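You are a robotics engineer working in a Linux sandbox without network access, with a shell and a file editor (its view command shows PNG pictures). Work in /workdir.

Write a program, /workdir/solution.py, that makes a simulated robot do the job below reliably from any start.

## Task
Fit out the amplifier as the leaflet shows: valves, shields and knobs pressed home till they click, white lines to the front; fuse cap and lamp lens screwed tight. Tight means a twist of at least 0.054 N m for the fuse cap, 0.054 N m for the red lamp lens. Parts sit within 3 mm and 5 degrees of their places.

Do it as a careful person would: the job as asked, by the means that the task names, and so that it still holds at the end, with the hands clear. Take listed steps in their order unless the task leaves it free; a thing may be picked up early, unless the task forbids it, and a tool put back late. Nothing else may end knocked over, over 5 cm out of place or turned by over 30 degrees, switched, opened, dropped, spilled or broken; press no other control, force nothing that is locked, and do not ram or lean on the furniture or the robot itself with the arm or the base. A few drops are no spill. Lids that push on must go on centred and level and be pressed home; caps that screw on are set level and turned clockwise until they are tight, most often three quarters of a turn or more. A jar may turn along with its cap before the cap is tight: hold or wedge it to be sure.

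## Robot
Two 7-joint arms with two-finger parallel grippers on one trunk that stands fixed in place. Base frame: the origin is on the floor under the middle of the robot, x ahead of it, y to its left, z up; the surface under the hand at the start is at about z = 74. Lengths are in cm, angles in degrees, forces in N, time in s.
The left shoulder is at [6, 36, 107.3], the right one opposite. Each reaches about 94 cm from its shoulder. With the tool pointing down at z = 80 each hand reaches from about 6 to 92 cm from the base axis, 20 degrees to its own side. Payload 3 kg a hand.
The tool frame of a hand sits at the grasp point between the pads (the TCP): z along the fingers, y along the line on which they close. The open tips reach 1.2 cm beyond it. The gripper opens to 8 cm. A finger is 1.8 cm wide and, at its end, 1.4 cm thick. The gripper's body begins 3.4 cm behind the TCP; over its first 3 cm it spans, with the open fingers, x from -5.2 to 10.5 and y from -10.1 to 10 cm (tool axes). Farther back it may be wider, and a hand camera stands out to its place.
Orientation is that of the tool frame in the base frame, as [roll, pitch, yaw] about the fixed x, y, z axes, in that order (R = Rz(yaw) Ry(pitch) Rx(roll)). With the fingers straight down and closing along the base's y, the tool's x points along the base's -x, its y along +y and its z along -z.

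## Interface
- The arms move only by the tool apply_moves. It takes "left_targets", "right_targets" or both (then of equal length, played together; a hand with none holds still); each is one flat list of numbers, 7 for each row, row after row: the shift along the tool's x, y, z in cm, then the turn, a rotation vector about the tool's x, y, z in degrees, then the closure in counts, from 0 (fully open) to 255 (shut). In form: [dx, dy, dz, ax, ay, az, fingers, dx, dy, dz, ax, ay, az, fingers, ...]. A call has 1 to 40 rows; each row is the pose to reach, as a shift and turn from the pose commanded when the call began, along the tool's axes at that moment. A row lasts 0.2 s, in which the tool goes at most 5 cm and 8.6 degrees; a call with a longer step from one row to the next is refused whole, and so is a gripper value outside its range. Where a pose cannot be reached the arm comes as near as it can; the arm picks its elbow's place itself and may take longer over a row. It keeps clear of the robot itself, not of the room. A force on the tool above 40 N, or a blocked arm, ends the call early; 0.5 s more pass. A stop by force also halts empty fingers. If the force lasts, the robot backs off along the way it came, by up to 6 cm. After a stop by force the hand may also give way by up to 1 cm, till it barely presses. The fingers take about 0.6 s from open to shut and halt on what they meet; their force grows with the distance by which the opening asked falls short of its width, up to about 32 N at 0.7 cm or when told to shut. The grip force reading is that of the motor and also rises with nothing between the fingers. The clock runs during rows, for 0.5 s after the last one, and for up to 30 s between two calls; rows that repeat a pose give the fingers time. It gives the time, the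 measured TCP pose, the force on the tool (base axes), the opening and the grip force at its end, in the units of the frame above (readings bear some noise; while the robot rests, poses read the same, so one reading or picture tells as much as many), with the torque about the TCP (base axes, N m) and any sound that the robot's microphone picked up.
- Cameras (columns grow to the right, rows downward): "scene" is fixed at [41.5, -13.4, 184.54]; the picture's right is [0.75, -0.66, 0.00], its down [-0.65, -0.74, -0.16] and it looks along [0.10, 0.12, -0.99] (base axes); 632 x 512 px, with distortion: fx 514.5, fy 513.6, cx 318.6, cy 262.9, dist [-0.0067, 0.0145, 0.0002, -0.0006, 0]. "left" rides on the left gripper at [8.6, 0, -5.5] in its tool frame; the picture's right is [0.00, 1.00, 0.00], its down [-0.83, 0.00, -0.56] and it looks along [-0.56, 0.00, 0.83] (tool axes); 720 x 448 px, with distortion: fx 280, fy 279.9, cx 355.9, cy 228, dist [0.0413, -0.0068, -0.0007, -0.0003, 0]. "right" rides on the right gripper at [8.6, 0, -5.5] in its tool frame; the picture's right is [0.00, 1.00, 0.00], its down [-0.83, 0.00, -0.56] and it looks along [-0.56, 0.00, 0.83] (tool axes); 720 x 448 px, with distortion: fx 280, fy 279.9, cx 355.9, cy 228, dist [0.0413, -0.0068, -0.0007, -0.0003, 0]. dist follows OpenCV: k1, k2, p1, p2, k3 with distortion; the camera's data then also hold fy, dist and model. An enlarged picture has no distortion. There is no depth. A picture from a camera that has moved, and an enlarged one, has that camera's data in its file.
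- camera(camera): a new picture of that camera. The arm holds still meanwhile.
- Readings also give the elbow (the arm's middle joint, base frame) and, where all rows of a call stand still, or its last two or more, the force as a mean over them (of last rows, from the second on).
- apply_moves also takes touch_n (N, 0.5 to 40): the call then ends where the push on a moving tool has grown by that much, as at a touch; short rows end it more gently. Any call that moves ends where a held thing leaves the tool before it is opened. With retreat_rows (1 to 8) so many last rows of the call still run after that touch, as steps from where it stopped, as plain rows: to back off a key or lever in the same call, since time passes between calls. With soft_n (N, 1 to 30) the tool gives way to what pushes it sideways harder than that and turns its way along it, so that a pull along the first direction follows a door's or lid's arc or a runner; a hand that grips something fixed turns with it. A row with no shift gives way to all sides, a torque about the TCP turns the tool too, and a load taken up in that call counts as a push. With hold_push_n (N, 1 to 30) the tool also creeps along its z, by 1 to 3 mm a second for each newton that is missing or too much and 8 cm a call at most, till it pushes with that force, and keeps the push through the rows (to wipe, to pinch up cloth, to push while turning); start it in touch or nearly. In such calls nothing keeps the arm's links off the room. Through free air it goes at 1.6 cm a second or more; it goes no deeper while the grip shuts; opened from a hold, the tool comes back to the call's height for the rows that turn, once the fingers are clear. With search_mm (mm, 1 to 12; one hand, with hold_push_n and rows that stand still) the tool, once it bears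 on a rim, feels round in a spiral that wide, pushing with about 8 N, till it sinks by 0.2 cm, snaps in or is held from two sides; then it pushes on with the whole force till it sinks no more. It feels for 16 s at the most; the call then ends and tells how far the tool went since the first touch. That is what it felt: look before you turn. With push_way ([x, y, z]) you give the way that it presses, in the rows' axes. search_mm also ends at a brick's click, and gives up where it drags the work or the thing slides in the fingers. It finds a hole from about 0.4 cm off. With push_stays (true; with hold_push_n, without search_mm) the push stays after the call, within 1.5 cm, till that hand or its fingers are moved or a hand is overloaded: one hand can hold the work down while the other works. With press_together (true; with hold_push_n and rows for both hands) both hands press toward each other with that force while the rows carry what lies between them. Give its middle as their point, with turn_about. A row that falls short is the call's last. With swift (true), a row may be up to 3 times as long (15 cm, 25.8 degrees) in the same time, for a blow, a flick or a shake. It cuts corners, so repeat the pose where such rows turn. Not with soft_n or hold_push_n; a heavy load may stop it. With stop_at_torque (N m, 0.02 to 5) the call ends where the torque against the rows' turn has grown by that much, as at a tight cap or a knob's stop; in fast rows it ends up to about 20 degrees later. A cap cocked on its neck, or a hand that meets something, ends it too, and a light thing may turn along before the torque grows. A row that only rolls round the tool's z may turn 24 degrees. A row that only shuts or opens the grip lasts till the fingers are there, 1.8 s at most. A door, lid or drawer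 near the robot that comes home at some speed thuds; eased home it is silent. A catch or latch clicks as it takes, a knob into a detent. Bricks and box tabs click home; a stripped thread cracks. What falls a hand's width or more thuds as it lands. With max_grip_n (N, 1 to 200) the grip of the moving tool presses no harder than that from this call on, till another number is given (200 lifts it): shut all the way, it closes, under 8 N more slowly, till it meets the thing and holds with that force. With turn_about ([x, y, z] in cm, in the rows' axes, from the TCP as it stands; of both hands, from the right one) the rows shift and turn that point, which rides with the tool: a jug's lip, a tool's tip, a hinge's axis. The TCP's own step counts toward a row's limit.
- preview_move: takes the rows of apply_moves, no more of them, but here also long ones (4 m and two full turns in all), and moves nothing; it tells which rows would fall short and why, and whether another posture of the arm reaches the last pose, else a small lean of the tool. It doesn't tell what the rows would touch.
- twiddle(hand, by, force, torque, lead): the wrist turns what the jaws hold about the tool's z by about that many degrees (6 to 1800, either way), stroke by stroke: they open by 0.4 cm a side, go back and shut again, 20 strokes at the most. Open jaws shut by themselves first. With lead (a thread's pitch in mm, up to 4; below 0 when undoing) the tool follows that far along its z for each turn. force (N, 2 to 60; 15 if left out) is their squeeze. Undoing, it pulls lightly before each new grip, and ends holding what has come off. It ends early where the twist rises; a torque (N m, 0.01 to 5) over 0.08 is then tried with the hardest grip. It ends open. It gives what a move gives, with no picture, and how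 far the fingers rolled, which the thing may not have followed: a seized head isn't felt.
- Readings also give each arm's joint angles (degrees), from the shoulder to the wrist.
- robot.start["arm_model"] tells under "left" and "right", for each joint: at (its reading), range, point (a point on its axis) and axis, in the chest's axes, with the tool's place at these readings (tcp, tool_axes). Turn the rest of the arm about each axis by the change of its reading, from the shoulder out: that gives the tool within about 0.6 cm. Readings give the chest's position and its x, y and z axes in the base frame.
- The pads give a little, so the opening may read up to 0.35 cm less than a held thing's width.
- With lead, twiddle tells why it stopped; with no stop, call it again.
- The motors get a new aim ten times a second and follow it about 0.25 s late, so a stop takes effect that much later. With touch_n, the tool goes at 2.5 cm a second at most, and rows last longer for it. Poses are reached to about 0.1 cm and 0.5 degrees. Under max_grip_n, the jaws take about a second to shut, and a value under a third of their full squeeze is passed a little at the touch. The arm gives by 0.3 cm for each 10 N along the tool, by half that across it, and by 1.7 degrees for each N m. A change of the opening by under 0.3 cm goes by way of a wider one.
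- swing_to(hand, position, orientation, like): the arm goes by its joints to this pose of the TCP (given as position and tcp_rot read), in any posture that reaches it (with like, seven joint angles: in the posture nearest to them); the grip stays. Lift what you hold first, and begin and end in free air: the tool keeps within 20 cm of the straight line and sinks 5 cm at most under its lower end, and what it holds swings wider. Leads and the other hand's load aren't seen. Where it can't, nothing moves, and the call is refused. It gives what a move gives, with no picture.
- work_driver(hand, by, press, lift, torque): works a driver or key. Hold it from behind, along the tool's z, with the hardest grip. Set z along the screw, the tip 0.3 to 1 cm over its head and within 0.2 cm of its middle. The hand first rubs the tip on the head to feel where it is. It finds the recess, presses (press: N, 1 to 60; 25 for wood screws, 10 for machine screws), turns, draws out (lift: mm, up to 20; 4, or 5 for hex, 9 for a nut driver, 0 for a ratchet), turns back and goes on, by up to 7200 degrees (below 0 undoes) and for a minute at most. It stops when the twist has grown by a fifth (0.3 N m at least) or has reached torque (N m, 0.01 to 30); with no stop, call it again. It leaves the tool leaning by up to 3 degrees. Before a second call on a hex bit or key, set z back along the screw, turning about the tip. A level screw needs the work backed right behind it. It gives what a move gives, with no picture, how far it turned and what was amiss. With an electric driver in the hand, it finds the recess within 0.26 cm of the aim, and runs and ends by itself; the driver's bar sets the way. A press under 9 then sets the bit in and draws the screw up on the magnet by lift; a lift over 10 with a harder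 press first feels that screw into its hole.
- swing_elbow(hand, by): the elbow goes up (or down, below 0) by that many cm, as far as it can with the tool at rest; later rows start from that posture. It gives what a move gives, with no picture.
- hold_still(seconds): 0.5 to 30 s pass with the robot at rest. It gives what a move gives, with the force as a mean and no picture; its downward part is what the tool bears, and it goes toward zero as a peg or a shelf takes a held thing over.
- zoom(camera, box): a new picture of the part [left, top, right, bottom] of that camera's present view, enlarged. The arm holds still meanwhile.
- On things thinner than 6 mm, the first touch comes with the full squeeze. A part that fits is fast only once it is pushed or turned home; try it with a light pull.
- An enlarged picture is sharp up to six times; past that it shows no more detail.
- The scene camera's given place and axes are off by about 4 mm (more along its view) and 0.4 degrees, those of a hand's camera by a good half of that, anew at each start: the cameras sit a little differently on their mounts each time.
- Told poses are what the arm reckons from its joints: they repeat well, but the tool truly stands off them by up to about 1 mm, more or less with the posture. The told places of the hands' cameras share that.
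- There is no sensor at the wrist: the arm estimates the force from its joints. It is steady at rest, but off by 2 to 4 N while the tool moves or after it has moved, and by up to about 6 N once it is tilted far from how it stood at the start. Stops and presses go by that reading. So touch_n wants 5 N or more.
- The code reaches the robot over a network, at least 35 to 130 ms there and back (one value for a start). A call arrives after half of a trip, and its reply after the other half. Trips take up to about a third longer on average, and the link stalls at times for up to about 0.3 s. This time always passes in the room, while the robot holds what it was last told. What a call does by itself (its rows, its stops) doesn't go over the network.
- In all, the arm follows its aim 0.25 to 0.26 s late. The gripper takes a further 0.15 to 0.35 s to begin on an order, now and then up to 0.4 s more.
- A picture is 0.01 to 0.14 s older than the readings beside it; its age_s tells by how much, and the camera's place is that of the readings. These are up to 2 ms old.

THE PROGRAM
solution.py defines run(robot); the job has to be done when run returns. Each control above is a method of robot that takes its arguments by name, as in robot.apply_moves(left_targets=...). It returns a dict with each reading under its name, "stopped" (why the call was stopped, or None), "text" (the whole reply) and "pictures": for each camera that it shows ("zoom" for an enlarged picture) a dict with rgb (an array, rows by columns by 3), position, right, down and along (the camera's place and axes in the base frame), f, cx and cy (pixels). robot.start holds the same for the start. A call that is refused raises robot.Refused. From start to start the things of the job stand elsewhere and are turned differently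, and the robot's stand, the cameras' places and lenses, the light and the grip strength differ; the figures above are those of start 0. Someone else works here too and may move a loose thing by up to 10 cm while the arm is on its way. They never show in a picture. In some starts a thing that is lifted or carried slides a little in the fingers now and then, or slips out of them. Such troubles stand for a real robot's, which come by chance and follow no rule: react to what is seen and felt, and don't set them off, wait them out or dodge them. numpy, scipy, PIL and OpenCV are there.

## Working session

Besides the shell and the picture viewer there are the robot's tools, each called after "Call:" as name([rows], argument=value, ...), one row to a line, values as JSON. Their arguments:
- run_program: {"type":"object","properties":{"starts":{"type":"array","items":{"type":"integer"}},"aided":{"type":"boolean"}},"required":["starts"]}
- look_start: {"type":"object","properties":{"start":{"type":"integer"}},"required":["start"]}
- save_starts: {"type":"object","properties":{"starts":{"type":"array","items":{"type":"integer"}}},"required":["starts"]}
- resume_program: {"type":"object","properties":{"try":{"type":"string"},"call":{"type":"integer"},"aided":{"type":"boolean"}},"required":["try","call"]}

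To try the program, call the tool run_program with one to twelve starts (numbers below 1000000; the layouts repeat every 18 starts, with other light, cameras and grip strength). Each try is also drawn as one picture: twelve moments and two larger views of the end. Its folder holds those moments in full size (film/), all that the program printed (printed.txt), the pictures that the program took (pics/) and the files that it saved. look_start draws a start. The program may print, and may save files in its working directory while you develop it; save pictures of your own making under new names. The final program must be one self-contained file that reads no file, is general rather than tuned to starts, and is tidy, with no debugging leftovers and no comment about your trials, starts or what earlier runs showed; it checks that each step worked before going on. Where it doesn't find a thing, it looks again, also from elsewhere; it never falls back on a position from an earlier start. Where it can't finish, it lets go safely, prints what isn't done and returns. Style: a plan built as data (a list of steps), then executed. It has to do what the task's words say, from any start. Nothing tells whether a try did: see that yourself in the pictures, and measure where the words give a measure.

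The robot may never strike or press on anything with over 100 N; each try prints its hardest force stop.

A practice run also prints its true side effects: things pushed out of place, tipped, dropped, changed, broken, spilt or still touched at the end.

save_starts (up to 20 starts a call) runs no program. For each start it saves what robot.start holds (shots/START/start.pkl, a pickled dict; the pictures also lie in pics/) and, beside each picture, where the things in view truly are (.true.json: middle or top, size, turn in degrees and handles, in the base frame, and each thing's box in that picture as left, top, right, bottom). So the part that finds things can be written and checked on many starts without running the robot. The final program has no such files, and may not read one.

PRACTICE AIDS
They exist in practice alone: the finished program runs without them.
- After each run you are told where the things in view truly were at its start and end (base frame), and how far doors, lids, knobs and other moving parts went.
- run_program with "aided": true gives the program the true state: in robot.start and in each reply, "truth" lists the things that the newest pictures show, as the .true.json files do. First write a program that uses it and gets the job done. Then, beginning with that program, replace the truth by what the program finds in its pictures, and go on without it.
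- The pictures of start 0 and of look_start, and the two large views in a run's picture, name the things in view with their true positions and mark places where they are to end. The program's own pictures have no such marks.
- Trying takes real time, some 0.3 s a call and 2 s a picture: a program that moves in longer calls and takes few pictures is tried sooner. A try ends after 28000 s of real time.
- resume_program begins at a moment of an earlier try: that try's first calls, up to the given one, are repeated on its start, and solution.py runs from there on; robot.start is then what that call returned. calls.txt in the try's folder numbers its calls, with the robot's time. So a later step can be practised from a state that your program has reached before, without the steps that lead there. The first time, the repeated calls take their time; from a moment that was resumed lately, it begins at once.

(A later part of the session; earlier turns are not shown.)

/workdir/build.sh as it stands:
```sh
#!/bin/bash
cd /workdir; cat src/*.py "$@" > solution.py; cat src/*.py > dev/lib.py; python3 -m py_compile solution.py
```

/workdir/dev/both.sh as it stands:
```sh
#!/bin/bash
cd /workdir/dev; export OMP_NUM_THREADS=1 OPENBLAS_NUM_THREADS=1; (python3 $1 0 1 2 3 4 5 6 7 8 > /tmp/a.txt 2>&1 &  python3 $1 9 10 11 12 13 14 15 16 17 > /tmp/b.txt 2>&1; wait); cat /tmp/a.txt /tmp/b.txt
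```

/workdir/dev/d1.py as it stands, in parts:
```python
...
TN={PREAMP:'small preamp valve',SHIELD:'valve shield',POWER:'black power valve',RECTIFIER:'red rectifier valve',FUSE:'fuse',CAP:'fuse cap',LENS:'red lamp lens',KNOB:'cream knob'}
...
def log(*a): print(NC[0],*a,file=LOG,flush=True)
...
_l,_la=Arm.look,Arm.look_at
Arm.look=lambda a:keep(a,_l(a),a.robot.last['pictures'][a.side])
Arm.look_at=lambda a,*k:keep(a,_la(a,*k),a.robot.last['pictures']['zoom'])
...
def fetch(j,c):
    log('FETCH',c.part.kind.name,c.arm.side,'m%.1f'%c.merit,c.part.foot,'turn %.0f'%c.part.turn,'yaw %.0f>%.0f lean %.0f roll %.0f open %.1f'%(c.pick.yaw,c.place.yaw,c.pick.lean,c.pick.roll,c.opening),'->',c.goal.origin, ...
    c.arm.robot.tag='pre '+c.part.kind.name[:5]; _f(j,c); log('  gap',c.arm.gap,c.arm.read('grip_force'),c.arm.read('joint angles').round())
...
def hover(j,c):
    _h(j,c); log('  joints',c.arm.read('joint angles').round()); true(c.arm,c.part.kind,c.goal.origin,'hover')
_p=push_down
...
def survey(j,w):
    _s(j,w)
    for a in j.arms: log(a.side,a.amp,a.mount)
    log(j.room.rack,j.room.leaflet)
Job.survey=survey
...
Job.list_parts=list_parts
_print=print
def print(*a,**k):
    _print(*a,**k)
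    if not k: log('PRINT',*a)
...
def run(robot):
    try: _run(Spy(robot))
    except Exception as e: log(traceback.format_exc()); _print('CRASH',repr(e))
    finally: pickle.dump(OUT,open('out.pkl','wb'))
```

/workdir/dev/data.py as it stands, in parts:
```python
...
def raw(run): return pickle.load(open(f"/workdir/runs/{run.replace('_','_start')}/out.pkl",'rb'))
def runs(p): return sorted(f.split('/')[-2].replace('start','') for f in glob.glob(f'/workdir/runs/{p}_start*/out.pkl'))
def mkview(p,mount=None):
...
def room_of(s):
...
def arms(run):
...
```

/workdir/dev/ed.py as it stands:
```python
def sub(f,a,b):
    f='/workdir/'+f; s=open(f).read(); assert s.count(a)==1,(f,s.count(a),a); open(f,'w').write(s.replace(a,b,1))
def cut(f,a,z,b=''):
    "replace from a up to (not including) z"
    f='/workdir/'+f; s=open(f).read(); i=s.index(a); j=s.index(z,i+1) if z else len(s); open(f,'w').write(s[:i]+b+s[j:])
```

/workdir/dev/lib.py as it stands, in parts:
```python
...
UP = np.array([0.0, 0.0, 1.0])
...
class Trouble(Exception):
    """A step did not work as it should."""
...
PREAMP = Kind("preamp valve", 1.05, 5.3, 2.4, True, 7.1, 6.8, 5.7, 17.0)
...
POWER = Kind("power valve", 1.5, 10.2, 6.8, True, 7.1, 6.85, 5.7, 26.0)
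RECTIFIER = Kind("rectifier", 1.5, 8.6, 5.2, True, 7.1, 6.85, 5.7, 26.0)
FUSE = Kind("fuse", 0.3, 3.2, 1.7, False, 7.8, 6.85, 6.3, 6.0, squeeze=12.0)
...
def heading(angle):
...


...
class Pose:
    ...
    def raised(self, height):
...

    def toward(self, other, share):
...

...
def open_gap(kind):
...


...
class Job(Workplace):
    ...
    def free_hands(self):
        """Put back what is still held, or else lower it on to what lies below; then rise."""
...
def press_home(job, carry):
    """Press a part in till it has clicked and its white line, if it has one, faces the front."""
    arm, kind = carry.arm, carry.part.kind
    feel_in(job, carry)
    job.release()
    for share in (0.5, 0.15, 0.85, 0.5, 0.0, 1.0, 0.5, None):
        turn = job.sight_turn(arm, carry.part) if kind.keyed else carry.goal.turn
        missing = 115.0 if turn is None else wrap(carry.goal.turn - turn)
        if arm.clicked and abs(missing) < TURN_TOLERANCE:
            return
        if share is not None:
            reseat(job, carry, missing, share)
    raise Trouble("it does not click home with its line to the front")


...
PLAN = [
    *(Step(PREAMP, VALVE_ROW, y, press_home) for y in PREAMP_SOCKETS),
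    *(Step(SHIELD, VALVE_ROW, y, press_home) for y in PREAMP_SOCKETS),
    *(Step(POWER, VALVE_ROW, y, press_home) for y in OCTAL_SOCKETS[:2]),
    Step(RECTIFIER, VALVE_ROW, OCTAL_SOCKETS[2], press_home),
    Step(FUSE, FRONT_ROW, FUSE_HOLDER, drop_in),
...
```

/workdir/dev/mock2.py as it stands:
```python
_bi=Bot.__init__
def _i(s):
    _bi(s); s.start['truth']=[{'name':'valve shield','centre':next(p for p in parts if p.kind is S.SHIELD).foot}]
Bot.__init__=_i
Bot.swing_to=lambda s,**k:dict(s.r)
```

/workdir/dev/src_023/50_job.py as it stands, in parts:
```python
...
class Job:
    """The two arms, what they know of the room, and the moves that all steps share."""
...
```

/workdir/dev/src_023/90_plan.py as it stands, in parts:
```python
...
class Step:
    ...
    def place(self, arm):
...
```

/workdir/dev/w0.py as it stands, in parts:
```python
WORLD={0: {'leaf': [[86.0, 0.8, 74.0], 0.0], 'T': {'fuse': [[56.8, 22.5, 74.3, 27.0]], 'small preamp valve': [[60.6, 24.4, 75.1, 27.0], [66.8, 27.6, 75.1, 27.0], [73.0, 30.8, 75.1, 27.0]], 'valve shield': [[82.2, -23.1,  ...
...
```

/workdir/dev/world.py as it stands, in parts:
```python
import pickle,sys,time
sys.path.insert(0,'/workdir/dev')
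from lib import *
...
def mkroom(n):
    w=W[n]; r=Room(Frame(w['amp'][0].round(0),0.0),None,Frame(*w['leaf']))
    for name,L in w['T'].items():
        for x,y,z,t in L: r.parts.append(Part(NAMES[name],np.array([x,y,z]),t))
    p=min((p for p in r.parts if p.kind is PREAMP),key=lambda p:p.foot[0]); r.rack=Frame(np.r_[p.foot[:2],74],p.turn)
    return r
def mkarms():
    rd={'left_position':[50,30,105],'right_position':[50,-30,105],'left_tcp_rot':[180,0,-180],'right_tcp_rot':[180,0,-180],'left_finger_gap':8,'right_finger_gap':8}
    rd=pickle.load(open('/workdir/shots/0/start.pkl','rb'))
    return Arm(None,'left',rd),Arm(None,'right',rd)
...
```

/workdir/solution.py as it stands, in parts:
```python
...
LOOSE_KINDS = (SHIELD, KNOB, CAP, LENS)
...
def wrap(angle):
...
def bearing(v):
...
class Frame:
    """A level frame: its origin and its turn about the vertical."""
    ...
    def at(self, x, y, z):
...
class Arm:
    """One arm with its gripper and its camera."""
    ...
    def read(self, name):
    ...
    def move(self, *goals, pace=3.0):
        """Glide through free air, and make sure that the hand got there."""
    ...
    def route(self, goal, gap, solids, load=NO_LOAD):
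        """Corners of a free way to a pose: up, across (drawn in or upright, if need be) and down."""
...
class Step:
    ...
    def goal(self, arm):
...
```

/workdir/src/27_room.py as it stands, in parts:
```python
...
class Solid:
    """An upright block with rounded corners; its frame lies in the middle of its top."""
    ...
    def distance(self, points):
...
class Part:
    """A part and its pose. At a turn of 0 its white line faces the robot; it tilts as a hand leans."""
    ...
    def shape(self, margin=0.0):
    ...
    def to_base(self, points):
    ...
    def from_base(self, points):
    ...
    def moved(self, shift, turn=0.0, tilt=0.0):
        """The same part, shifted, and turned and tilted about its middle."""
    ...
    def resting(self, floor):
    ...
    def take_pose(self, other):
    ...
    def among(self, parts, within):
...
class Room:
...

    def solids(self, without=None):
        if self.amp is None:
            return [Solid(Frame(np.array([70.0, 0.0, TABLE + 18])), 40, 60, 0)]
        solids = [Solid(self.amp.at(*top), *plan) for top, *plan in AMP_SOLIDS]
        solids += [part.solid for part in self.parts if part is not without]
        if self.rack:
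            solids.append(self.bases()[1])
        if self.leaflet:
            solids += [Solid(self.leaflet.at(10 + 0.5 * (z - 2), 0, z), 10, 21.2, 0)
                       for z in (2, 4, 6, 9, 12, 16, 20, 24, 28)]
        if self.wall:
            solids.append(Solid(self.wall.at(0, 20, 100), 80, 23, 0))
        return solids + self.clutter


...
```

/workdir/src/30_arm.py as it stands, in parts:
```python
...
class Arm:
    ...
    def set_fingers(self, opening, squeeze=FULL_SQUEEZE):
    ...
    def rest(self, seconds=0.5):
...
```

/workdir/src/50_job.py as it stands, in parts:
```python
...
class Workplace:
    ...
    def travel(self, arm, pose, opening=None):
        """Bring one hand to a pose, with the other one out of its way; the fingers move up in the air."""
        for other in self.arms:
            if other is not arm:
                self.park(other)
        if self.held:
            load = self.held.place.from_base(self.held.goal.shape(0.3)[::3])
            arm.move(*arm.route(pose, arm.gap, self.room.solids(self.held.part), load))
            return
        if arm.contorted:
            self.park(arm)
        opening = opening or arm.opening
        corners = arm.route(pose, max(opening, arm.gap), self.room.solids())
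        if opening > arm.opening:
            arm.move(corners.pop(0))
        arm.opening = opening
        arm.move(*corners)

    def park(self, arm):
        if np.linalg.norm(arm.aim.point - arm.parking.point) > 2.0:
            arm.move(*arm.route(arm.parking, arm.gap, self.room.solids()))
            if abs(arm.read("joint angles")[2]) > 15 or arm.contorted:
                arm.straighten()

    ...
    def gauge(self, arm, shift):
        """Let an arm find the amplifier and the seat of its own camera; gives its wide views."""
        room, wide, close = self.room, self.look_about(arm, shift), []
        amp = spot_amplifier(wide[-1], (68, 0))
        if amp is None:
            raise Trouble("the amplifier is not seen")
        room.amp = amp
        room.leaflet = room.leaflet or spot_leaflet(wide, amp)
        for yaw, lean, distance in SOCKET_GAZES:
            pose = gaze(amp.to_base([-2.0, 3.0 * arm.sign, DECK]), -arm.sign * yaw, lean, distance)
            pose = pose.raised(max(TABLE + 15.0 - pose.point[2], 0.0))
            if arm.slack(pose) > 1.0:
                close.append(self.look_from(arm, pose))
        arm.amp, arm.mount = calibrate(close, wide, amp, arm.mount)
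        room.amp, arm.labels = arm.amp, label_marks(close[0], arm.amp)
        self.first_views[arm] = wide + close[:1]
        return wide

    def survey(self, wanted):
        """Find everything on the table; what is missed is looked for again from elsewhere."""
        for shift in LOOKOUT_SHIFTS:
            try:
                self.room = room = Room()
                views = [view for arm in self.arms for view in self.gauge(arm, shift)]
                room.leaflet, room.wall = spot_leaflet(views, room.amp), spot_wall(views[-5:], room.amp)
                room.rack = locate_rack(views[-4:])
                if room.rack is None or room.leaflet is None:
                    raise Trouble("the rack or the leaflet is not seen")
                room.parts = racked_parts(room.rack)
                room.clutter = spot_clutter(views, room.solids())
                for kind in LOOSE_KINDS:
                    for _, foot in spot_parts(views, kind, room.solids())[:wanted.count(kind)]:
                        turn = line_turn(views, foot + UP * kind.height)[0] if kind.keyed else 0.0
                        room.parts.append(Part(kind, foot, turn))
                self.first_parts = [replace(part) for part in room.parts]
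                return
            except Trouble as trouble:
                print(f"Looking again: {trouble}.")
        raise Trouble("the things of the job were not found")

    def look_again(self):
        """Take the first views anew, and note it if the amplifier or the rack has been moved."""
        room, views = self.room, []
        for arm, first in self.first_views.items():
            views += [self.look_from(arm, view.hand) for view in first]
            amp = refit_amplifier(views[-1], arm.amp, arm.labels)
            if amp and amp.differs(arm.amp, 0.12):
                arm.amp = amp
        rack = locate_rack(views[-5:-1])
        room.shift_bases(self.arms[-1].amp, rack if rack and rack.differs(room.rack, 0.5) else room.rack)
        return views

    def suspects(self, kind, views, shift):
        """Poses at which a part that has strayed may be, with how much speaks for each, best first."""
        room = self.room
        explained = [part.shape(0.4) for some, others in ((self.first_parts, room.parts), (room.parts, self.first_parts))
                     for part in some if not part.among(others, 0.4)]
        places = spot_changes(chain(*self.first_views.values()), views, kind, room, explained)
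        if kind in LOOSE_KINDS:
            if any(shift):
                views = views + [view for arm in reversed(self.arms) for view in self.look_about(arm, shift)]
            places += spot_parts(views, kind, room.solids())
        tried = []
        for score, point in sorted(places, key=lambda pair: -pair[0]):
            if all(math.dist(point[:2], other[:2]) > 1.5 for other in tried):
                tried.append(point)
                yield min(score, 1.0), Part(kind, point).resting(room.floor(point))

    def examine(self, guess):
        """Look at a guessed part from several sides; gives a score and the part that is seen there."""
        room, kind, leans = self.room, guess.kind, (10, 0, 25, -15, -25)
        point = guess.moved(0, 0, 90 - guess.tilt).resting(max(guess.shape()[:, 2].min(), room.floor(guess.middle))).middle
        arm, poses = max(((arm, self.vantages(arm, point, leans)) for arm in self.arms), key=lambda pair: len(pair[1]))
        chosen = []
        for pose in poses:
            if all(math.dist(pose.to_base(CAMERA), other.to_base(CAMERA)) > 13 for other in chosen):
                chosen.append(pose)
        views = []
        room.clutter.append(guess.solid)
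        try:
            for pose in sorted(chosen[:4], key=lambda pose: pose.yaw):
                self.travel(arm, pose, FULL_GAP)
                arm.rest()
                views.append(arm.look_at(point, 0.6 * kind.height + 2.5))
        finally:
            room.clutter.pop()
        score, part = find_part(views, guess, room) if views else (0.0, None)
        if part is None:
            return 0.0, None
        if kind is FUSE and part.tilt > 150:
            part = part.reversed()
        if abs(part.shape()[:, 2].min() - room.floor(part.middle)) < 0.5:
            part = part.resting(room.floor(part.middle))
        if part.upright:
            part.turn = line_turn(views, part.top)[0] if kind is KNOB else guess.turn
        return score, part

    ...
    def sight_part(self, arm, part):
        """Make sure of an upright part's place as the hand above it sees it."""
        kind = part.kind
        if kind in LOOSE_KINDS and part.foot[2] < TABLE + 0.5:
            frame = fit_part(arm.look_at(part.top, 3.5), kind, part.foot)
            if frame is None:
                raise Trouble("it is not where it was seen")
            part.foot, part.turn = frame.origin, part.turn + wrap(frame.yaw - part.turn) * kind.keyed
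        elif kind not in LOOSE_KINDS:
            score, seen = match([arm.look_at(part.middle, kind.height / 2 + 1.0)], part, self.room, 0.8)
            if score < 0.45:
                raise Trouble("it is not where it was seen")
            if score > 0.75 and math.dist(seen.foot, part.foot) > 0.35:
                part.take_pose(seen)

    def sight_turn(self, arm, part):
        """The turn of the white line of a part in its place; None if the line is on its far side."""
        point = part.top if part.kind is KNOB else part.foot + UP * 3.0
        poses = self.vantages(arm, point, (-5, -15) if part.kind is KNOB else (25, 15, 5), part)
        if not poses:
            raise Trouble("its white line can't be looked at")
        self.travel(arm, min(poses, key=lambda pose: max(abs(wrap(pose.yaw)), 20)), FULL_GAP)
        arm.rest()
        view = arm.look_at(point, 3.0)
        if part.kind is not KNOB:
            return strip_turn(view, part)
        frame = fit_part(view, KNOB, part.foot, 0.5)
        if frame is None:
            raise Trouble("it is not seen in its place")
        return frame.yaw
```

```bash
cd /workdir && cat > /tmp/e.py <<'E'
import sys; sys.path.insert(0,'/workdir/dev')
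from ed import *
sub('src/27_room.py','''    def solids(self, without=None):
        if self.amp''','''    def solids(self, without=None, off_wall=3.0):
        if self.amp''')
sub('src/27_room.py','Solid(self.wall.at(0, 20, 100), 80, 23, 0)','Solid(self.wall.at(0, 20, 100), 80, 20 + off_wall, 0)')
cut('src/50_job.py','        if self.held:\n            load','        if opening > arm.opening','''        if self.held:
            load = self.held.place.from_base(self.held.goal.shape(0.3)[::3])
            arm.move(*arm.route(pose, arm.gap, self.room.solids(self.held.part, off_wall=0), load))
            return
        if arm.contorted:
            self.park(arm)
        opening = opening or arm.opening
        corners = arm.route(pose, max(opening, arm.gap), self.room.solids(off_wall=0))
''')
sub('src/50_job.py','arm.route(arm.parking, arm.gap, self.room.solids())','arm.route(arm.parking, arm.gap, self.room.solids(off_wall=0))')
sub('dev/world.py',"None,Frame(*w['leaf']))","None,Frame(*w['leaf'])); r.wall=r.amp.at(0,59.5,0)")
sub('dev/d1.py',"'->',c.goal.origin,","'tilt %.0f>%.0f'%(c.part.tilt,c.goal.tilt),'->',c.goal.foot,")
sub('dev/d1.py',"c.part.kind,c.goal.origin,'hover')","c.part.kind,c.goal.foot,'hover')")
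cut('dev/d1.py',"    log(j.room.rack,j.room.leaflet)","_print=print",'''    log(j.room.rack,j.room.leaflet,j.room.wall); log('PARTS',*['%s%s/%.0f'%(p.kind.name[-3:],p.foot[:2].round(1),p.turn) for p in j.room.parts if p.kind in LOOSE_KINDS and not p.fitted]); state(j)
Job.survey=survey
def state(j,**k):
    r=j.room; OUT.append(('state',dict(k,amp=(r.amp.origin,r.amp.yaw),rack=(r.rack.origin,r.rack.yaw),leaflet=(r.leaflet.origin,r.leaflet.yaw),mounts={a.side:a.mount for a in j.arms},parts=[(p.kind.name,p.foot,p.turn,p.fitted) for p in r.parts],tilts=[p.tilt for p in r.parts])))
def P(p): return p and '%s%s turn %.0f tilt %.0f'%(p.kind.name[:6],p.middle,p.turn,p.tilt)
def truths(kind,near,d=4):
    return [(t['centre'],round(wrap(t['yaw']+90)),t['tilt']) for t in OUT[-1][1].get('truth') or [] if t['name']==TN[kind] and np.hypot(*(t['centre']-near)[:2])<d]
_ex=Job.examine
def examine(j,g):
    state(j,guess=(g.kind.name,g.foot,g.turn,g.tilt)); j.arms[0].robot.tag='exam'; s,p=_ex(j,g); log('  EXAMINE',len(OUT),P(g),'=> %.2f'%s,P(p),truths(g.kind,g.middle)); return s,p
Job.examine=examine
_lg=Job.look_again
def look_again(j):
    state(j); j.arms[0].robot.tag='again'; v=_lg(j); log('  AGAIN',len(OUT),[a.amp for a in j.arms],j.room.rack); return v
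Job.look_again=look_again
_m=match
def match(v,p,r,reach):
    s,q=_m(v,p,r,reach)
    if reach==.8: log('  sight %.2f'%s,q.foot-p.foot)
    return s,q
_stu=Job.sight_turn
def sight_turn(j,a,p):
    t=_stu(j,a,p); log('  TURN',t,a.clicked,truths(p.kind,p.foot,1.5)); return t
Job.sight_turn=sight_turn
_ft=Arm.feel_twist
def feel_twist(a,*k):
    t=_ft(a,*k); log('  twist %.3f sd %.3f'%(t.mean(),t.std()),a.gap,a.read('grip_force')); return t
Arm.feel_twist=feel_twist
''')
E
python3 /tmp/e.py && ./build.sh dev/d1.py && cat > dev/mock.py <<'E'
# kinematic smoke test of solution.py: mock.py LAYOUT [drop probability] [seed]
import sys,os,pickle,numpy as np,types
os.environ.setdefault('OMP_NUM_THREADS','1')
from scipy.spatial.transform import Rotation as Ro
n=int(sys.argv[1]); PD=float((sys.argv+[0])[2]); rng=np.random.default_rng(int(sys.argv[-1]) if len(sys.argv)>3 else n); os.makedirs(f'/tmp/mock{n}',exist_ok=True); os.chdir(f'/tmp/mock{n}')
sys.path[:0]=['/workdir','/workdir/dev']
import solution as S, world
r0=world.mkroom(n); K={k.name:k for k in vars(S).values() if isinstance(k,S.Kind)}
parts=[S.Part(K[p.kind.name],p.foot,p.turn) for p in r0.parts]; F=lambda f:S.Frame(np.array(f.origin),f.yaw)
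TR=S.Room(F(r0.amp),F(r0.rack),F(r0.leaflet),F(r0.wall),parts)
def setpose(p,foot,A):
    z=A[:,2]; p.foot=foot; p.tilt=np.degrees(np.arccos(np.clip(z[2],-1,1))); p.turn=S.bearing(A[:,1])-90 if min(p.tilt,180-p.tilt)<2 else S.bearing(-z)
def fall(p):
    for _ in range(300):
        tilt=rng.choice([0,90,90,180]) if p.kind in S.LOOSE_KINDS else 90
        q=p.moved(np.r_[rng.normal(size=2)*4,0],rng.uniform(0,360),tilt-p.tilt); q=q.resting(TR.floor(q.middle))
        pts=q.to_base(np.linspace([0,0,.3],[0,0,q.kind.height-.3],8))
        if min(s.distance(pts).min() for s in TR.solids(p))>(q.kind.radius-.02 if q.lying else .28) and (q.lying or min(s.distance(q.middle+[0,0,.5]) for s in TR.solids(p))>q.kind.radius): p.take_pose(q); break
    print('   [mock drop',p.kind.name,TR.amp.from_base(p.middle).round(1),round(p.turn),p.tilt,']')
class Bot:
    class Refused(Exception): pass
    def __init__(s):
        s.start=pickle.load(open(f'/workdir/shots/{n}/start.pkl','rb')); s.r=dict(s.start); s.held={}; s.r['text']=''; s.shut={}
        s.start['truth']=[{'name':'valve shield','centre':next(p for p in parts if p.kind is S.SHIELD).foot}]
        s.P={h:np.array(s.r[h+'_position']) for h in('left','right')}; s.R={h:Ro.from_euler('xyz',s.r[h+'_tcp_rot'],degrees=True) for h in s.P}
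    def apply_moves(s,left_targets=None,right_targets=None,**k):
        h='left' if left_targets else 'right'; T=np.reshape(left_targets or right_targets,(-1,7)); assert len(T)<=40; s.r['text']=''; s.r['stopped']=None
        D=np.vstack([np.zeros(7),T]); assert np.linalg.norm(np.diff(D[:,:3],axis=0),axis=1).max()<=5
        Q=Ro.from_rotvec(D[:,3:6],degrees=True); assert np.degrees((Q[:-1].inv()*Q[1:]).magnitude()).max()<=8.6
        s.P[h]=s.P[h]+s.R[h].apply(T[-1,:3]); s.R[h]=s.R[h]*Q[-1]; gap=8*(1-T[-1,6]/255); P=s.P[h].copy(); f=0; e=s.R[h].as_euler('xyz',degrees=True); M=s.R[h].as_matrix()
        if gap>0.01:
            s.shut[h]=False
            if h in s.held:
                p=s.held.pop(h)[0]
                if p.shape()[:,2].min()>TR.floor(p.middle)+3: fall(p)
                elif TR.floor(p.middle)<75: p.take_pose(p.moved(0,0,90*round(p.tilt/90)-p.tilt).resting(74))
        elif not s.shut.get(h):
            s.shut[h]=True; d=lambda p:np.linalg.norm(p.to_base(np.linspace([0,0,0],[0,0,p.kind.height],9))-P,axis=1).min()-p.kind.radius
            p=min(parts,key=d)
            if d(p)<2.5: p.foot=p.foot-M[:,1]*((p.middle-P)@M[:,1]); s.held[h]=(p,(p.foot-P)@M,M.T@p.axes)
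        if h in s.held:
            p,o,A=s.held[h]; gap=p.kind.height if abs(A[1,2])>.8 else 2*p.kind.radius; setpose(p,P+M@o,M@A)
            on=any(np.hypot(*(TR.amp.from_base(p.foot)[:2]-(t.x,t.y)))<.8 for t in S.PLAN if t.kind is p.kind) and p.tilt<8
            floor=74+p.kind.home+.4*(p.kind in(S.CAP,S.LENS))-.5*(p.kind is S.FUSE) if on else 74; low=p.foot[2] if on else p.shape()[:,2].min()
            if low<floor:
                f=22*(floor-low); P[2]+=floor-low; p.foot=p.foot+[0,0,floor-low]
                if on and p.kind not in(S.CAP,S.LENS,S.FUSE): s.r['text']='heard: snap'
            if len(T)>12 and np.linalg.norm(T[-1,:3])>8 and rng.random()<PD:
                u=rng.choice([0,1,rng.random()]); s.P[h]=P=P-u*(P-s.r[h+'_position']); P[2]=max(P[2],92); s.P[h]=P.copy(); setpose(p,P+M@o,M@A); fall(p); del s.held[h]; gap=0; s.r['stopped']='slip'
        s.r.update({h+'_position':P,h+'_tcp_rot':e,h+'_finger_gap':gap,h+'_ft_force':[0,0,f],h+'_ft_torque':[0,0,.2*(gap<1.9)]}); s.r['clock']+=.6+.2*len(T); return dict(s.r)
    def hold_still(s,seconds): s.r['text']=''; s.r['clock']+=seconds; return dict(s.r)
    def swing_to(s,**k): return dict(s.r)
    def camera(s,camera): return {'pictures':s.start['pictures']}
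    def zoom(s,camera,box): return {'pictures':{'zoom':s.start['pictures'][camera]}}
def fake(name,f,times=1):
    real=getattr(S,name); cnt=[0]
    def g(*a,**k):
        cnt[0]+=1
        if cnt[0]<=times and 'FAST' not in os.environ:
            try: real(*a,**k)
            except S.Trouble: pass
        return f(*a,**k)
    setattr(S,name,g)
def near(k,pt,d,ok=lambda p:True): return min((p for p in parts if p.kind is k and np.hypot(*(p.middle-pt)[:2])<d and ok(p)),key=lambda p:np.linalg.norm(p.middle-pt),default=None)
fake('spot_amplifier',lambda *a:TR.amp); fake('calibrate',lambda *a:(TR.amp,np.zeros(6))); fake('spot_leaflet',lambda *a:TR.leaflet); fake('spot_wall',lambda *a:TR.wall)
fake('locate_rack',lambda *a:TR.rack); fake('spot_clutter',lambda *a:[]); fake('refit_amplifier',lambda *a:TR.amp)
fake('spot_parts',lambda v,k,s:[(1,p.foot) for p in parts if p.kind is k and p.foot[2]<75 and p.tilt<5 and all(q.distance(p.foot)>.4 for q in s)])
fake('fit_part',lambda v,k,pt,*a:(p:=near(k,pt,1.6,lambda p:p.tilt<5)) and S.Frame(p.foot,S.wrap(p.turn)))
fake('line_turn',lambda v,top:(S.wrap(min(parts,key=lambda p:np.linalg.norm(p.top-top)).turn),3))
fake('strip_turn',lambda v,q:(p:=near(q.kind,q.foot,1)) and (S.wrap(p.turn) if abs(S.wrap(p.turn-v.hand.yaw))<60 else None))
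fake('find_part',lambda v,g,r:(1.0,S.replace(p,tilt=round(p.tilt))) if (p:=near(g.kind,g.middle,3,r.admits)) else (.3,g))
fake('match',lambda v,g,r,reach:(1.0,S.replace(g,foot=p.foot)) if (p:=near(g.kind,g.middle,reach,lambda p:abs(p.tilt-g.tilt)<9)) else (.2,g),300)
fake('spot_changes',lambda b,a,k,r,e:[(.8,p.middle) for p in parts if not p.among(r.parts,1)])
b=Bot(); S.run(b); print(n,'clock %.0f'%b.r['clock'])
E
rm dev/mock2.py; export OMP_NUM_THREADS=1 OPENBLAS_NUM_THREADS=1; (time timeout 280 python3 dev/mock.py 2) 2>&1 | tail -8 & (time timeout 500 python3 dev/mock.py 6 .15) 2>&1 | tail -28; wait; tail -12 /tmp/mock6/log.txt | cut -c1-200
```

```text
All parts are fitted.
2 clock 1381

real	1m30.770s
user	1m26.721s
sys	0m1.103s
   [mock drop rectifier [ -3.7 -13.9   7.1] 93 90.0 ]
Trouble with the rectifier: the left hand was held up (slip).
   [mock drop rectifier [  2.4 -21.3   1.5] 227 90.0 ]
Trouble with the rectifier: the right hand was held up (slip).
Trouble with the rectifier: it does not click home with its line to the front.
   [mock drop knob [-23.7 -41.8   0.8] 18 180.0 ]
Trouble with the knob: the right hand was held up (slip).
All parts are fitted.
6 clock 2654

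real	2m15.212s
user	2m9.253s
sys	0m1.980s
1801   push False 0.00[0 0 7] end 0.00
1814   EXAMINE 191 knob[ 44.   -43.    75.04] turn -105 tilt 0 => 1.00 knob[ 44.  -43.   74.8] turn -105 tilt 0 []
1814 FETCH knob right m1.8 [ 44. -43.  74.] turn -105 yaw -90>15 lean 10 roll 0 open 3.0 tilt 0>0 -> [59.1 -5.8 79.9] t=2604
1823   gap 2.1 0.0 [  9. -16.   9. 129.   3.  67.  17.]
1826   joints [  9. -16.   9. 129.   3.  67.  17.]
1840    ! ['heard: snap']
1841    ! ['heard: snap']
1842    ! ['heard: snap']
1842   push True 0.00[0 0 2]* 0.00[0 0 6]* 0.00[0 0 9]* end 0.00
1843    ! ['heard: snap']
1849   TURN 0.0 True []
1850 PRINT All parts are fitted.
```

```bash
cd /workdir/dev && export OMP_NUM_THREADS=1 OPENBLAS_NUM_THREADS=1; cat > t24.py <<'E'
from data import *
from multiprocessing import Pool
cv2.setNumThreads(1)
def one(run):
    out=[]
    for n,p in raw(run):
        if n=='state': room=room_of(p)
        if not n.startswith('pre ') or not p.get('truth'): continue
        for k in (PREAMP,POWER,RECTIFIER,FUSE):
            if k.name[:4]!=n[4:8]: continue
            T=[t for t in p['truth'] if t['name']==TN[k] and np.hypot(*(t['centre']-p['tcp'])[:2])<.6 and t['tilt']<8]
            if not T or p['gap']<2*k.radius+.5 or T[0]['centre'][2]>80: continue
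            v=mkview(p); z={PREAMP:1.1,FUSE:.3}.get(k,.4); q=Part(k,np.r_[p['tcp'][:2],74+z]); s,r=match([v],q,room,.8); s2,_=match([v],replace(q,foot=q.foot+heading(v.hand.yaw+90)*(k.radius+1)),room,.8)
            out.append((k.name,s,s2,*(r.foot-T[0]['centre'])[:2],*(q.foot-T[0]['centre'])[:2]))
    return out
with Pool(2) as P: R=sum(P.map(one,runs('023'),1),[])
for k in (PREAMP,POWER,RECTIFIER,FUSE):
    A=np.array([r[1:] for r in R if r[0]==k.name]); print(k.name,len(A),'score',np.percentile(A[:,0],[0,20,50,100]),'off',np.percentile(A[:,1],[50,100]),'err',np.percentile(np.hypot(A[:,2],A[:,3]),[50,90,100]),'prior',np.percentile(np.hypot(A[:,4],A[:,5]),[50,90,100]))
E
python3 t24.py; time python3 t18.py; grep -n -B14 "does not click" /tmp/mock6/log.txt | grep -v heard | cut -c1-150
```

```text
preamp valve 24 score [0.96 1.34 1.45 1.69] off [-0.06  0.2 ] err [0.14 0.21 0.26] prior [0.13 0.21 0.28]
power valve 11 score [1.03 1.05 1.1  1.54] off [-0.06  0.14] err [0.11 0.14 0.17] prior [0.16 0.25 0.29]
rectifier 6 score [1.24 1.27 1.32 1.48] off [0.09 0.35] err [0.08 0.15 0.15] prior [0.15 0.28 0.36]
fuse 8 score [0.61 0.77 0.87 1.02] off [0.32 0.43] err [0.07 0.08 0.09] prior [0.18 0.23 0.25]
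preamp valve TRUE 0.86 1.02 0.99 0.77 1.17 0.86 
   FALSE 1.01knb 0.50knb 0.40knb 0.39fup 0.37knb 0.23shd 0.22knb 0.21shd 0.02fue
shield TRUE 1.05 0.70 1.06 1.04 0.98 0.95 1.08 0.99 
   FALSE 0.68rer 0.59knb 0.43knb 0.40pre 0.36knb 0.34rer 0.34knb 0.32pre 0.31fup 0.29fup 0.21poe
power valve TRUE 1.19 1.00 0.98 1.13 0.66 
   FALSE 0.33knb 0.23fue 0.05shd 0.04pre 0.01shd 0.01knb 0.00fup -0.33knb
rectifier TRUE 1.01 0.96 
   FALSE 0.66fue 0.58poe 0.46poe 0.35poe 0.14pre 0.12shd -0.30knb -0.26fue -0.18fup -0.15knb -0.11shd -0.05pre
fuse TRUE 0.91(!1.8 -90) 1.03 1.01 1.02 
   FALSE 0.64shd 0.55shd 0.55shd 0.52poe 0.41pre 0.40knb 0.33shd 0.33knb 0.30knb 0.28knb 0.23knb 0.23fup
fuse cap TRUE 1.08 1.10 0.59 1.21 
   FALSE 0.60knb 0.56knb 0.48pre 0.47rer 0.45pre 0.42pre 0.37poe 0.10knb
lamp lens TRUE 
   FALSE 0.60knb 0.59shd 0.44pre 0.38fup 0.29rer 0.29poe 0.23knb 0.15shd 0.15fup 0.06poe 0.04fue
knob TRUE 1.12 1.07 0.98 1.06 1.01 1.10 0.83 0.90 1.16 0.95(!0.1 7) 1.04 1.07 
   FALSE 0.67fue 0.47pre 0.45shd 0.44poe 0.37shd 0.33shd 0.30shd 0.28poe 0.20pre 0.20fue
257-903   push True 0.00[0 0 1]* 0.00[0 0 4]* 0.00[0 0 8]* 0.00[0 0 11]* 0.00[0 0 14]* 0.00[0 0 18]* 0.00[0 0 21]* 0.00[0 0 24]* 0.00[0 0 28]* end 0.0
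268-923   push True 0.00[0 0 1]* 0.00[0 0 4]* 0.00[0 0 8]* 0.00[0 0 11]* 0.00[0 0 14]* 0.00[0 0 18]* 0.00[0 0 21]* 0.00[0 0 24]* 0.00[0 0 28]* end 0.0
270-931   TURN 24.999999999999943 True []
271:931 PRINT Trouble with the rectifier: it does not click home with its line to the front.
real	4m29.013s
user	8m45.751s
sys	0m0.613s
```

```bash
cd /workdir && cat > /tmp/e.py <<'E'
import sys; sys.path.insert(0,'/workdir/dev')
from ed import *
sub('src/50_job.py','if score < 0.45:','if score < 0.35:')
E
python3 /tmp/e.py; python3 - <<'E'
exec(open('/workdir/dev/w0.py').read())
open('/workdir/dev/w1.py','w').write("\nSH=%r\ndef layout(robot):\n    T=[t for t in robot.start['truth'] if t['name']=='valve shield']\n    return min(SH,key=lambda n:sum(min(np.hypot(*(np.array(s)-t['centre'][:2])) for s in SH[n]) for t in T))\n"%{n:[s[:2] for s in w['T']['valve shield']] for n,w in WORLD.items()})
E
cat > dev/x13.py <<'E'
# injected drops on some layouts
SUB={2:[0,1,2],4:[3,4,12,13],5:[6,7,8],7:[9,10,11],9:[0,9,12,11],10:[1,8,5,10]}
INJ={'n':0}; RNG=np.random.default_rng(0)
_tr=Job.travel
def travel(j,a,pose,opening=None):
    c=j.held
    if c and INJ['n']>0 and c.goal.fitted:
        INJ['n']-=1; k=c.part.kind
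        way=[a.aim]+a.route(pose,a.gap,j.room.solids(c.part,0),c.place.from_base(c.goal.shape(0.3)[::3])); u=RNG.uniform(.03,.25) if RNG.random()<.5 else RNG.uniform(.25,.95)
        g=way[2].toward(way[3],u); g=replace(g,lean=g.lean-RNG.uniform(0,12)).raised(1)
        a.move(way[1],way[2],g); a.set_fingers(open_gap(k)+.4); a.rest(2); a.move(a.aim.raised(3)); a.set_fingers(0); log('  DROP',g.point)
        raise Trouble('dropped')
    _tr(j,a,pose,opening)
Job.travel=travel
_co=Job.carry_out
def carry_out(j,s):
    INJ['n']=int(INJ['on'])
    try: _co(j,s)
    except Trouble as t: print('GAVE UP',t); j.free_hands()
Job.carry_out=carry_out
_run0=_run
def _run(robot):
    global RNG
    n=layout(robot); INJ['on']=n in SUB; RNG=np.random.default_rng(n); LIMIT[0]=1500
    if n in SUB:
        W=[s.kind for s in PLAN]; PLAN[:]=[PLAN[i] for i in SUB[n]]; sv=Job.survey; Job.survey=lambda j,w:sv(j,W); LIMIT[0]=1000
    _run0(robot)
E
./build.sh dev/d1.py dev/w1.py dev/x13.py; export OMP_NUM_THREADS=1 OPENBLAS_NUM_THREADS=1 FAST=1; time (echo 2 4 5 7 9 10 | xargs -n1 -P2 sh -c 'timeout 250 python3 dev/mock.py $0 > /tmp/m$0.txt 2>&1'); tail -n 14 /tmp/m{2,4,5,7,9,10}.txt | grep -v "dropped\.\|^$"
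```

```text
==> /tmp/m2.txt <==
   [mock drop preamp valve [ 0.9 27.1  2.8] 211 90.0 ]
   [mock drop preamp valve [10.  28.   2.8] 324 90.0 ]
Trouble with the preamp valve: it does not click home with its line to the front.
   [mock drop preamp valve [-24.7  26.4   1. ] 93 90.0 ]
Trouble with the preamp valve: it does not click home with its line to the front.
CRASH SystemError('watchdog')
2 clock 1506
==> /tmp/m4.txt <==
   [mock drop shield [ 1.9 -0.2  8.5] 152 180.0 ]
   [mock drop shield [ -5.5 -26.4   1.5] 151 90.0 ]
   [mock drop knob [ -2.9 -16.5   6.4] 339 180.0 ]
   [mock drop knob [-11.    6.1   0.8] -96 180.0 ]
All parts are fitted.
4 clock 1022
==> /tmp/m5.txt <==
   [mock drop power valve [-4.6  3.4  7.1] -87 90.0 ]
   [mock drop power valve [-19.9 -36.2   1.5] -36 90.0 ]
Trouble with the power valve: it does not click home with its line to the front.
   [mock drop rectifier [-14.8  29.1   3.3] 211 90.0 ]
CRASH SystemError('watchdog')
5 clock 1511
==> /tmp/m7.txt <==
   [mock drop fuse [ -5.6 -10.7   5.9] 246 90.0 ]
   [mock drop fuse cap [ 20.3 -31.    1. ] 142 180.0 ]
   [mock drop lamp lens [  2.2 -34.3   1. ] 47 0.0 ]
All parts are fitted.
7 clock 1206
==> /tmp/m9.txt <==
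   [mock drop preamp valve [-5.9 25.1  1. ] 296 90.0 ]
   [mock drop fuse [-9.2 -0.3  5.9] 482 90.0 ]
   [mock drop knob [-8.4 20.7  0.8] 355 180.0 ]
   [mock drop lamp lens [-21.  -24.4   1. ] 111 0.0 ]
All parts are fitted.
9 clock 1089
==> /tmp/m10.txt <==
   [mock drop preamp valve [-4.4 19.5  1. ] 370 90.0 ]
   [mock drop rectifier [-11.   23.3   1.5] 228 90.0 ]
Trouble with the rectifier: it does not click home with its line to the front.
   [mock drop shield [-17.5 -16.    2.9] 107 0.0 ]
   [mock drop fuse cap [ -7.4 -21.5   1. ] -3 0.0 ]
CRASH SystemError('watchdog')
10 clock 1445
real	2m33.594s
user	4m48.703s
sys	0m8.301s
```

```bash
cd /workdir; grep -n "FETCH\|TURN\|PRINT\|EXAM" /tmp/mock5/log.txt | cut -c1-170 | head -24
```

```text
5:71 FETCH power valve left m2.3 [60.32 38.4  74.4 ] turn 30 yaw 30>-0 lean 0 roll 0 open 3.9 tilt 0>0 -> [65.4  1.3 79.7] t=108
8:85 PRINT Trouble with the power valve: dropped.
10:136   EXAMINE 43 power [60.32 38.4  79.5 ] turn 30 tilt 0 => 0.30 power [60.32 38.4  79.5 ] turn 30 tilt 0 []
11:149   EXAMINE 48 power [61.42  7.37 84.7 ] turn 0 tilt 0 => 1.00 power [61.42  7.37 81.1 ] turn -87 tilt 90 []
12:149 FETCH power valve right m2.0 [61.67  2.27 81.1 ] turn -87 yaw 95>-0 lean 0 roll 7 open 3.9 tilt 90>90 -> [ 38.9 -38.   75.5] t=249
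15:178   EXAMINE 52 power [ 44.  -38.   75.5] turn -180 tilt 90 => 1.00 power [ 44.  -38.   75.5] turn 178 tilt 90 []
16:178 FETCH power valve left m2.3 [66.39 41.9  74.4 ] turn 30 yaw 30>-0 lean 0 roll 0 open 3.9 tilt 0>0 -> [65.4  1.3 79.7] t=305
24:215   TURN -2.842170943040401e-14 True []
25:215 FETCH power valve right m1.5 [ 38.9  -37.83  75.5 ] turn 178 yaw -2>75 lean -45 roll 0 open 3.9 tilt 90>0 -> [65.4 -4.4 79.7] t=352
28:227 PRINT Trouble with the power valve: dropped.
30:276   EXAMINE 72 power [ 44.  -38.   75.5] turn 178 tilt 90 => 0.30 power [ 44.  -38.   75.5] turn 178 tilt 90 []
31:288   EXAMINE 77 power [ 46.09 -32.22  79.1 ] turn 0 tilt 0 => 1.00 power [ 46.09 -32.22  75.5 ] turn -36 tilt 90 []
32:288 FETCH power valve right m2.1 [ 50.21 -35.22  75.5 ] turn -36 yaw 146>-90 lean -0 roll 0 open 3.9 tilt 90>90 -> [ 44.  -32.9  75.5] t=485
35:317   EXAMINE 81 power [ 44.  -38.   75.5] turn 90 tilt 90 => 1.00 power [ 44.  -38.   75.5] turn 88 tilt 90 []
36:317 FETCH power valve right m1.5 [ 44.15 -32.9   75.5 ] turn 88 yaw -92>75 lean -45 roll 0 open 3.9 tilt 90>0 -> [65.4 -4.4 79.7] t=536
44:353   TURN None True []
56:380   TURN 10.000000000000057 True []
68:407   TURN None True []
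80:434   TURN 10.0 True []
92:461   TURN None True []
104:488   TURN 9.999999999999886 True []
116:515   TURN None True []
128:542   TURN 10.000000000000057 True []
129:542 PRINT Trouble with the power valve: it does not click home with its line to the front.
```

```bash
cd /workdir && cat > /tmp/e.py <<'E'
import sys; sys.path.insert(0,'/workdir/dev')
from ed import *
sub('src/60_fit.py','''if kind.keyed else carry.goal.turn
        missing = 115.0 if turn is None else wrap(carry.goal.turn - turn)''','''if kind.keyed else arm.amp.yaw
        missing = 115.0 if turn is None else wrap(arm.amp.yaw - turn)''')
sub('dev/x13.py','LIMIT[0]=1000','LIMIT[0]=1100')
E
python3 /tmp/e.py; ./build.sh dev/d1.py dev/w1.py dev/x13.py; export OMP_NUM_THREADS=1 OPENBLAS_NUM_THREADS=1 FAST=1; time (echo 2 5 | xargs -n1 -P2 sh -c 'timeout 250 python3 dev/mock.py $0 > /tmp/m$0.txt 2>&1'); tail -n 3 /tmp/m{2,5}.txt | grep -v "dropped\.\|^$"
mkdir -p /tmp/clean; cp dev/lib.py /tmp/clean/solution.py; sed "s#sys.path\[:0\]=\['/workdir',#sys.path[:0]=['/tmp/clean',#" dev/mock.py > dev/mockc.py
nohup sh -c "seq 0 17 | xargs -n1 -P1 sh -c 'timeout 400 python3 dev/mockc.py \$0 > /tmp/c\$0.txt 2>&1'; seq 0 17 | xargs -n1 -P1 sh -c 'timeout 600 python3 dev/mockc.py \$0 .2 1\$0 > /tmp/d\$0.txt 2>&1'" >/dev/null 2>&1 &
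```

```text
==> /tmp/m2.txt <==
All parts are fitted.
2 clock 849
==> /tmp/m5.txt <==
All parts are fitted.
5 clock 996
real	0m44.004s
user	1m18.971s
sys	0m3.050s
```

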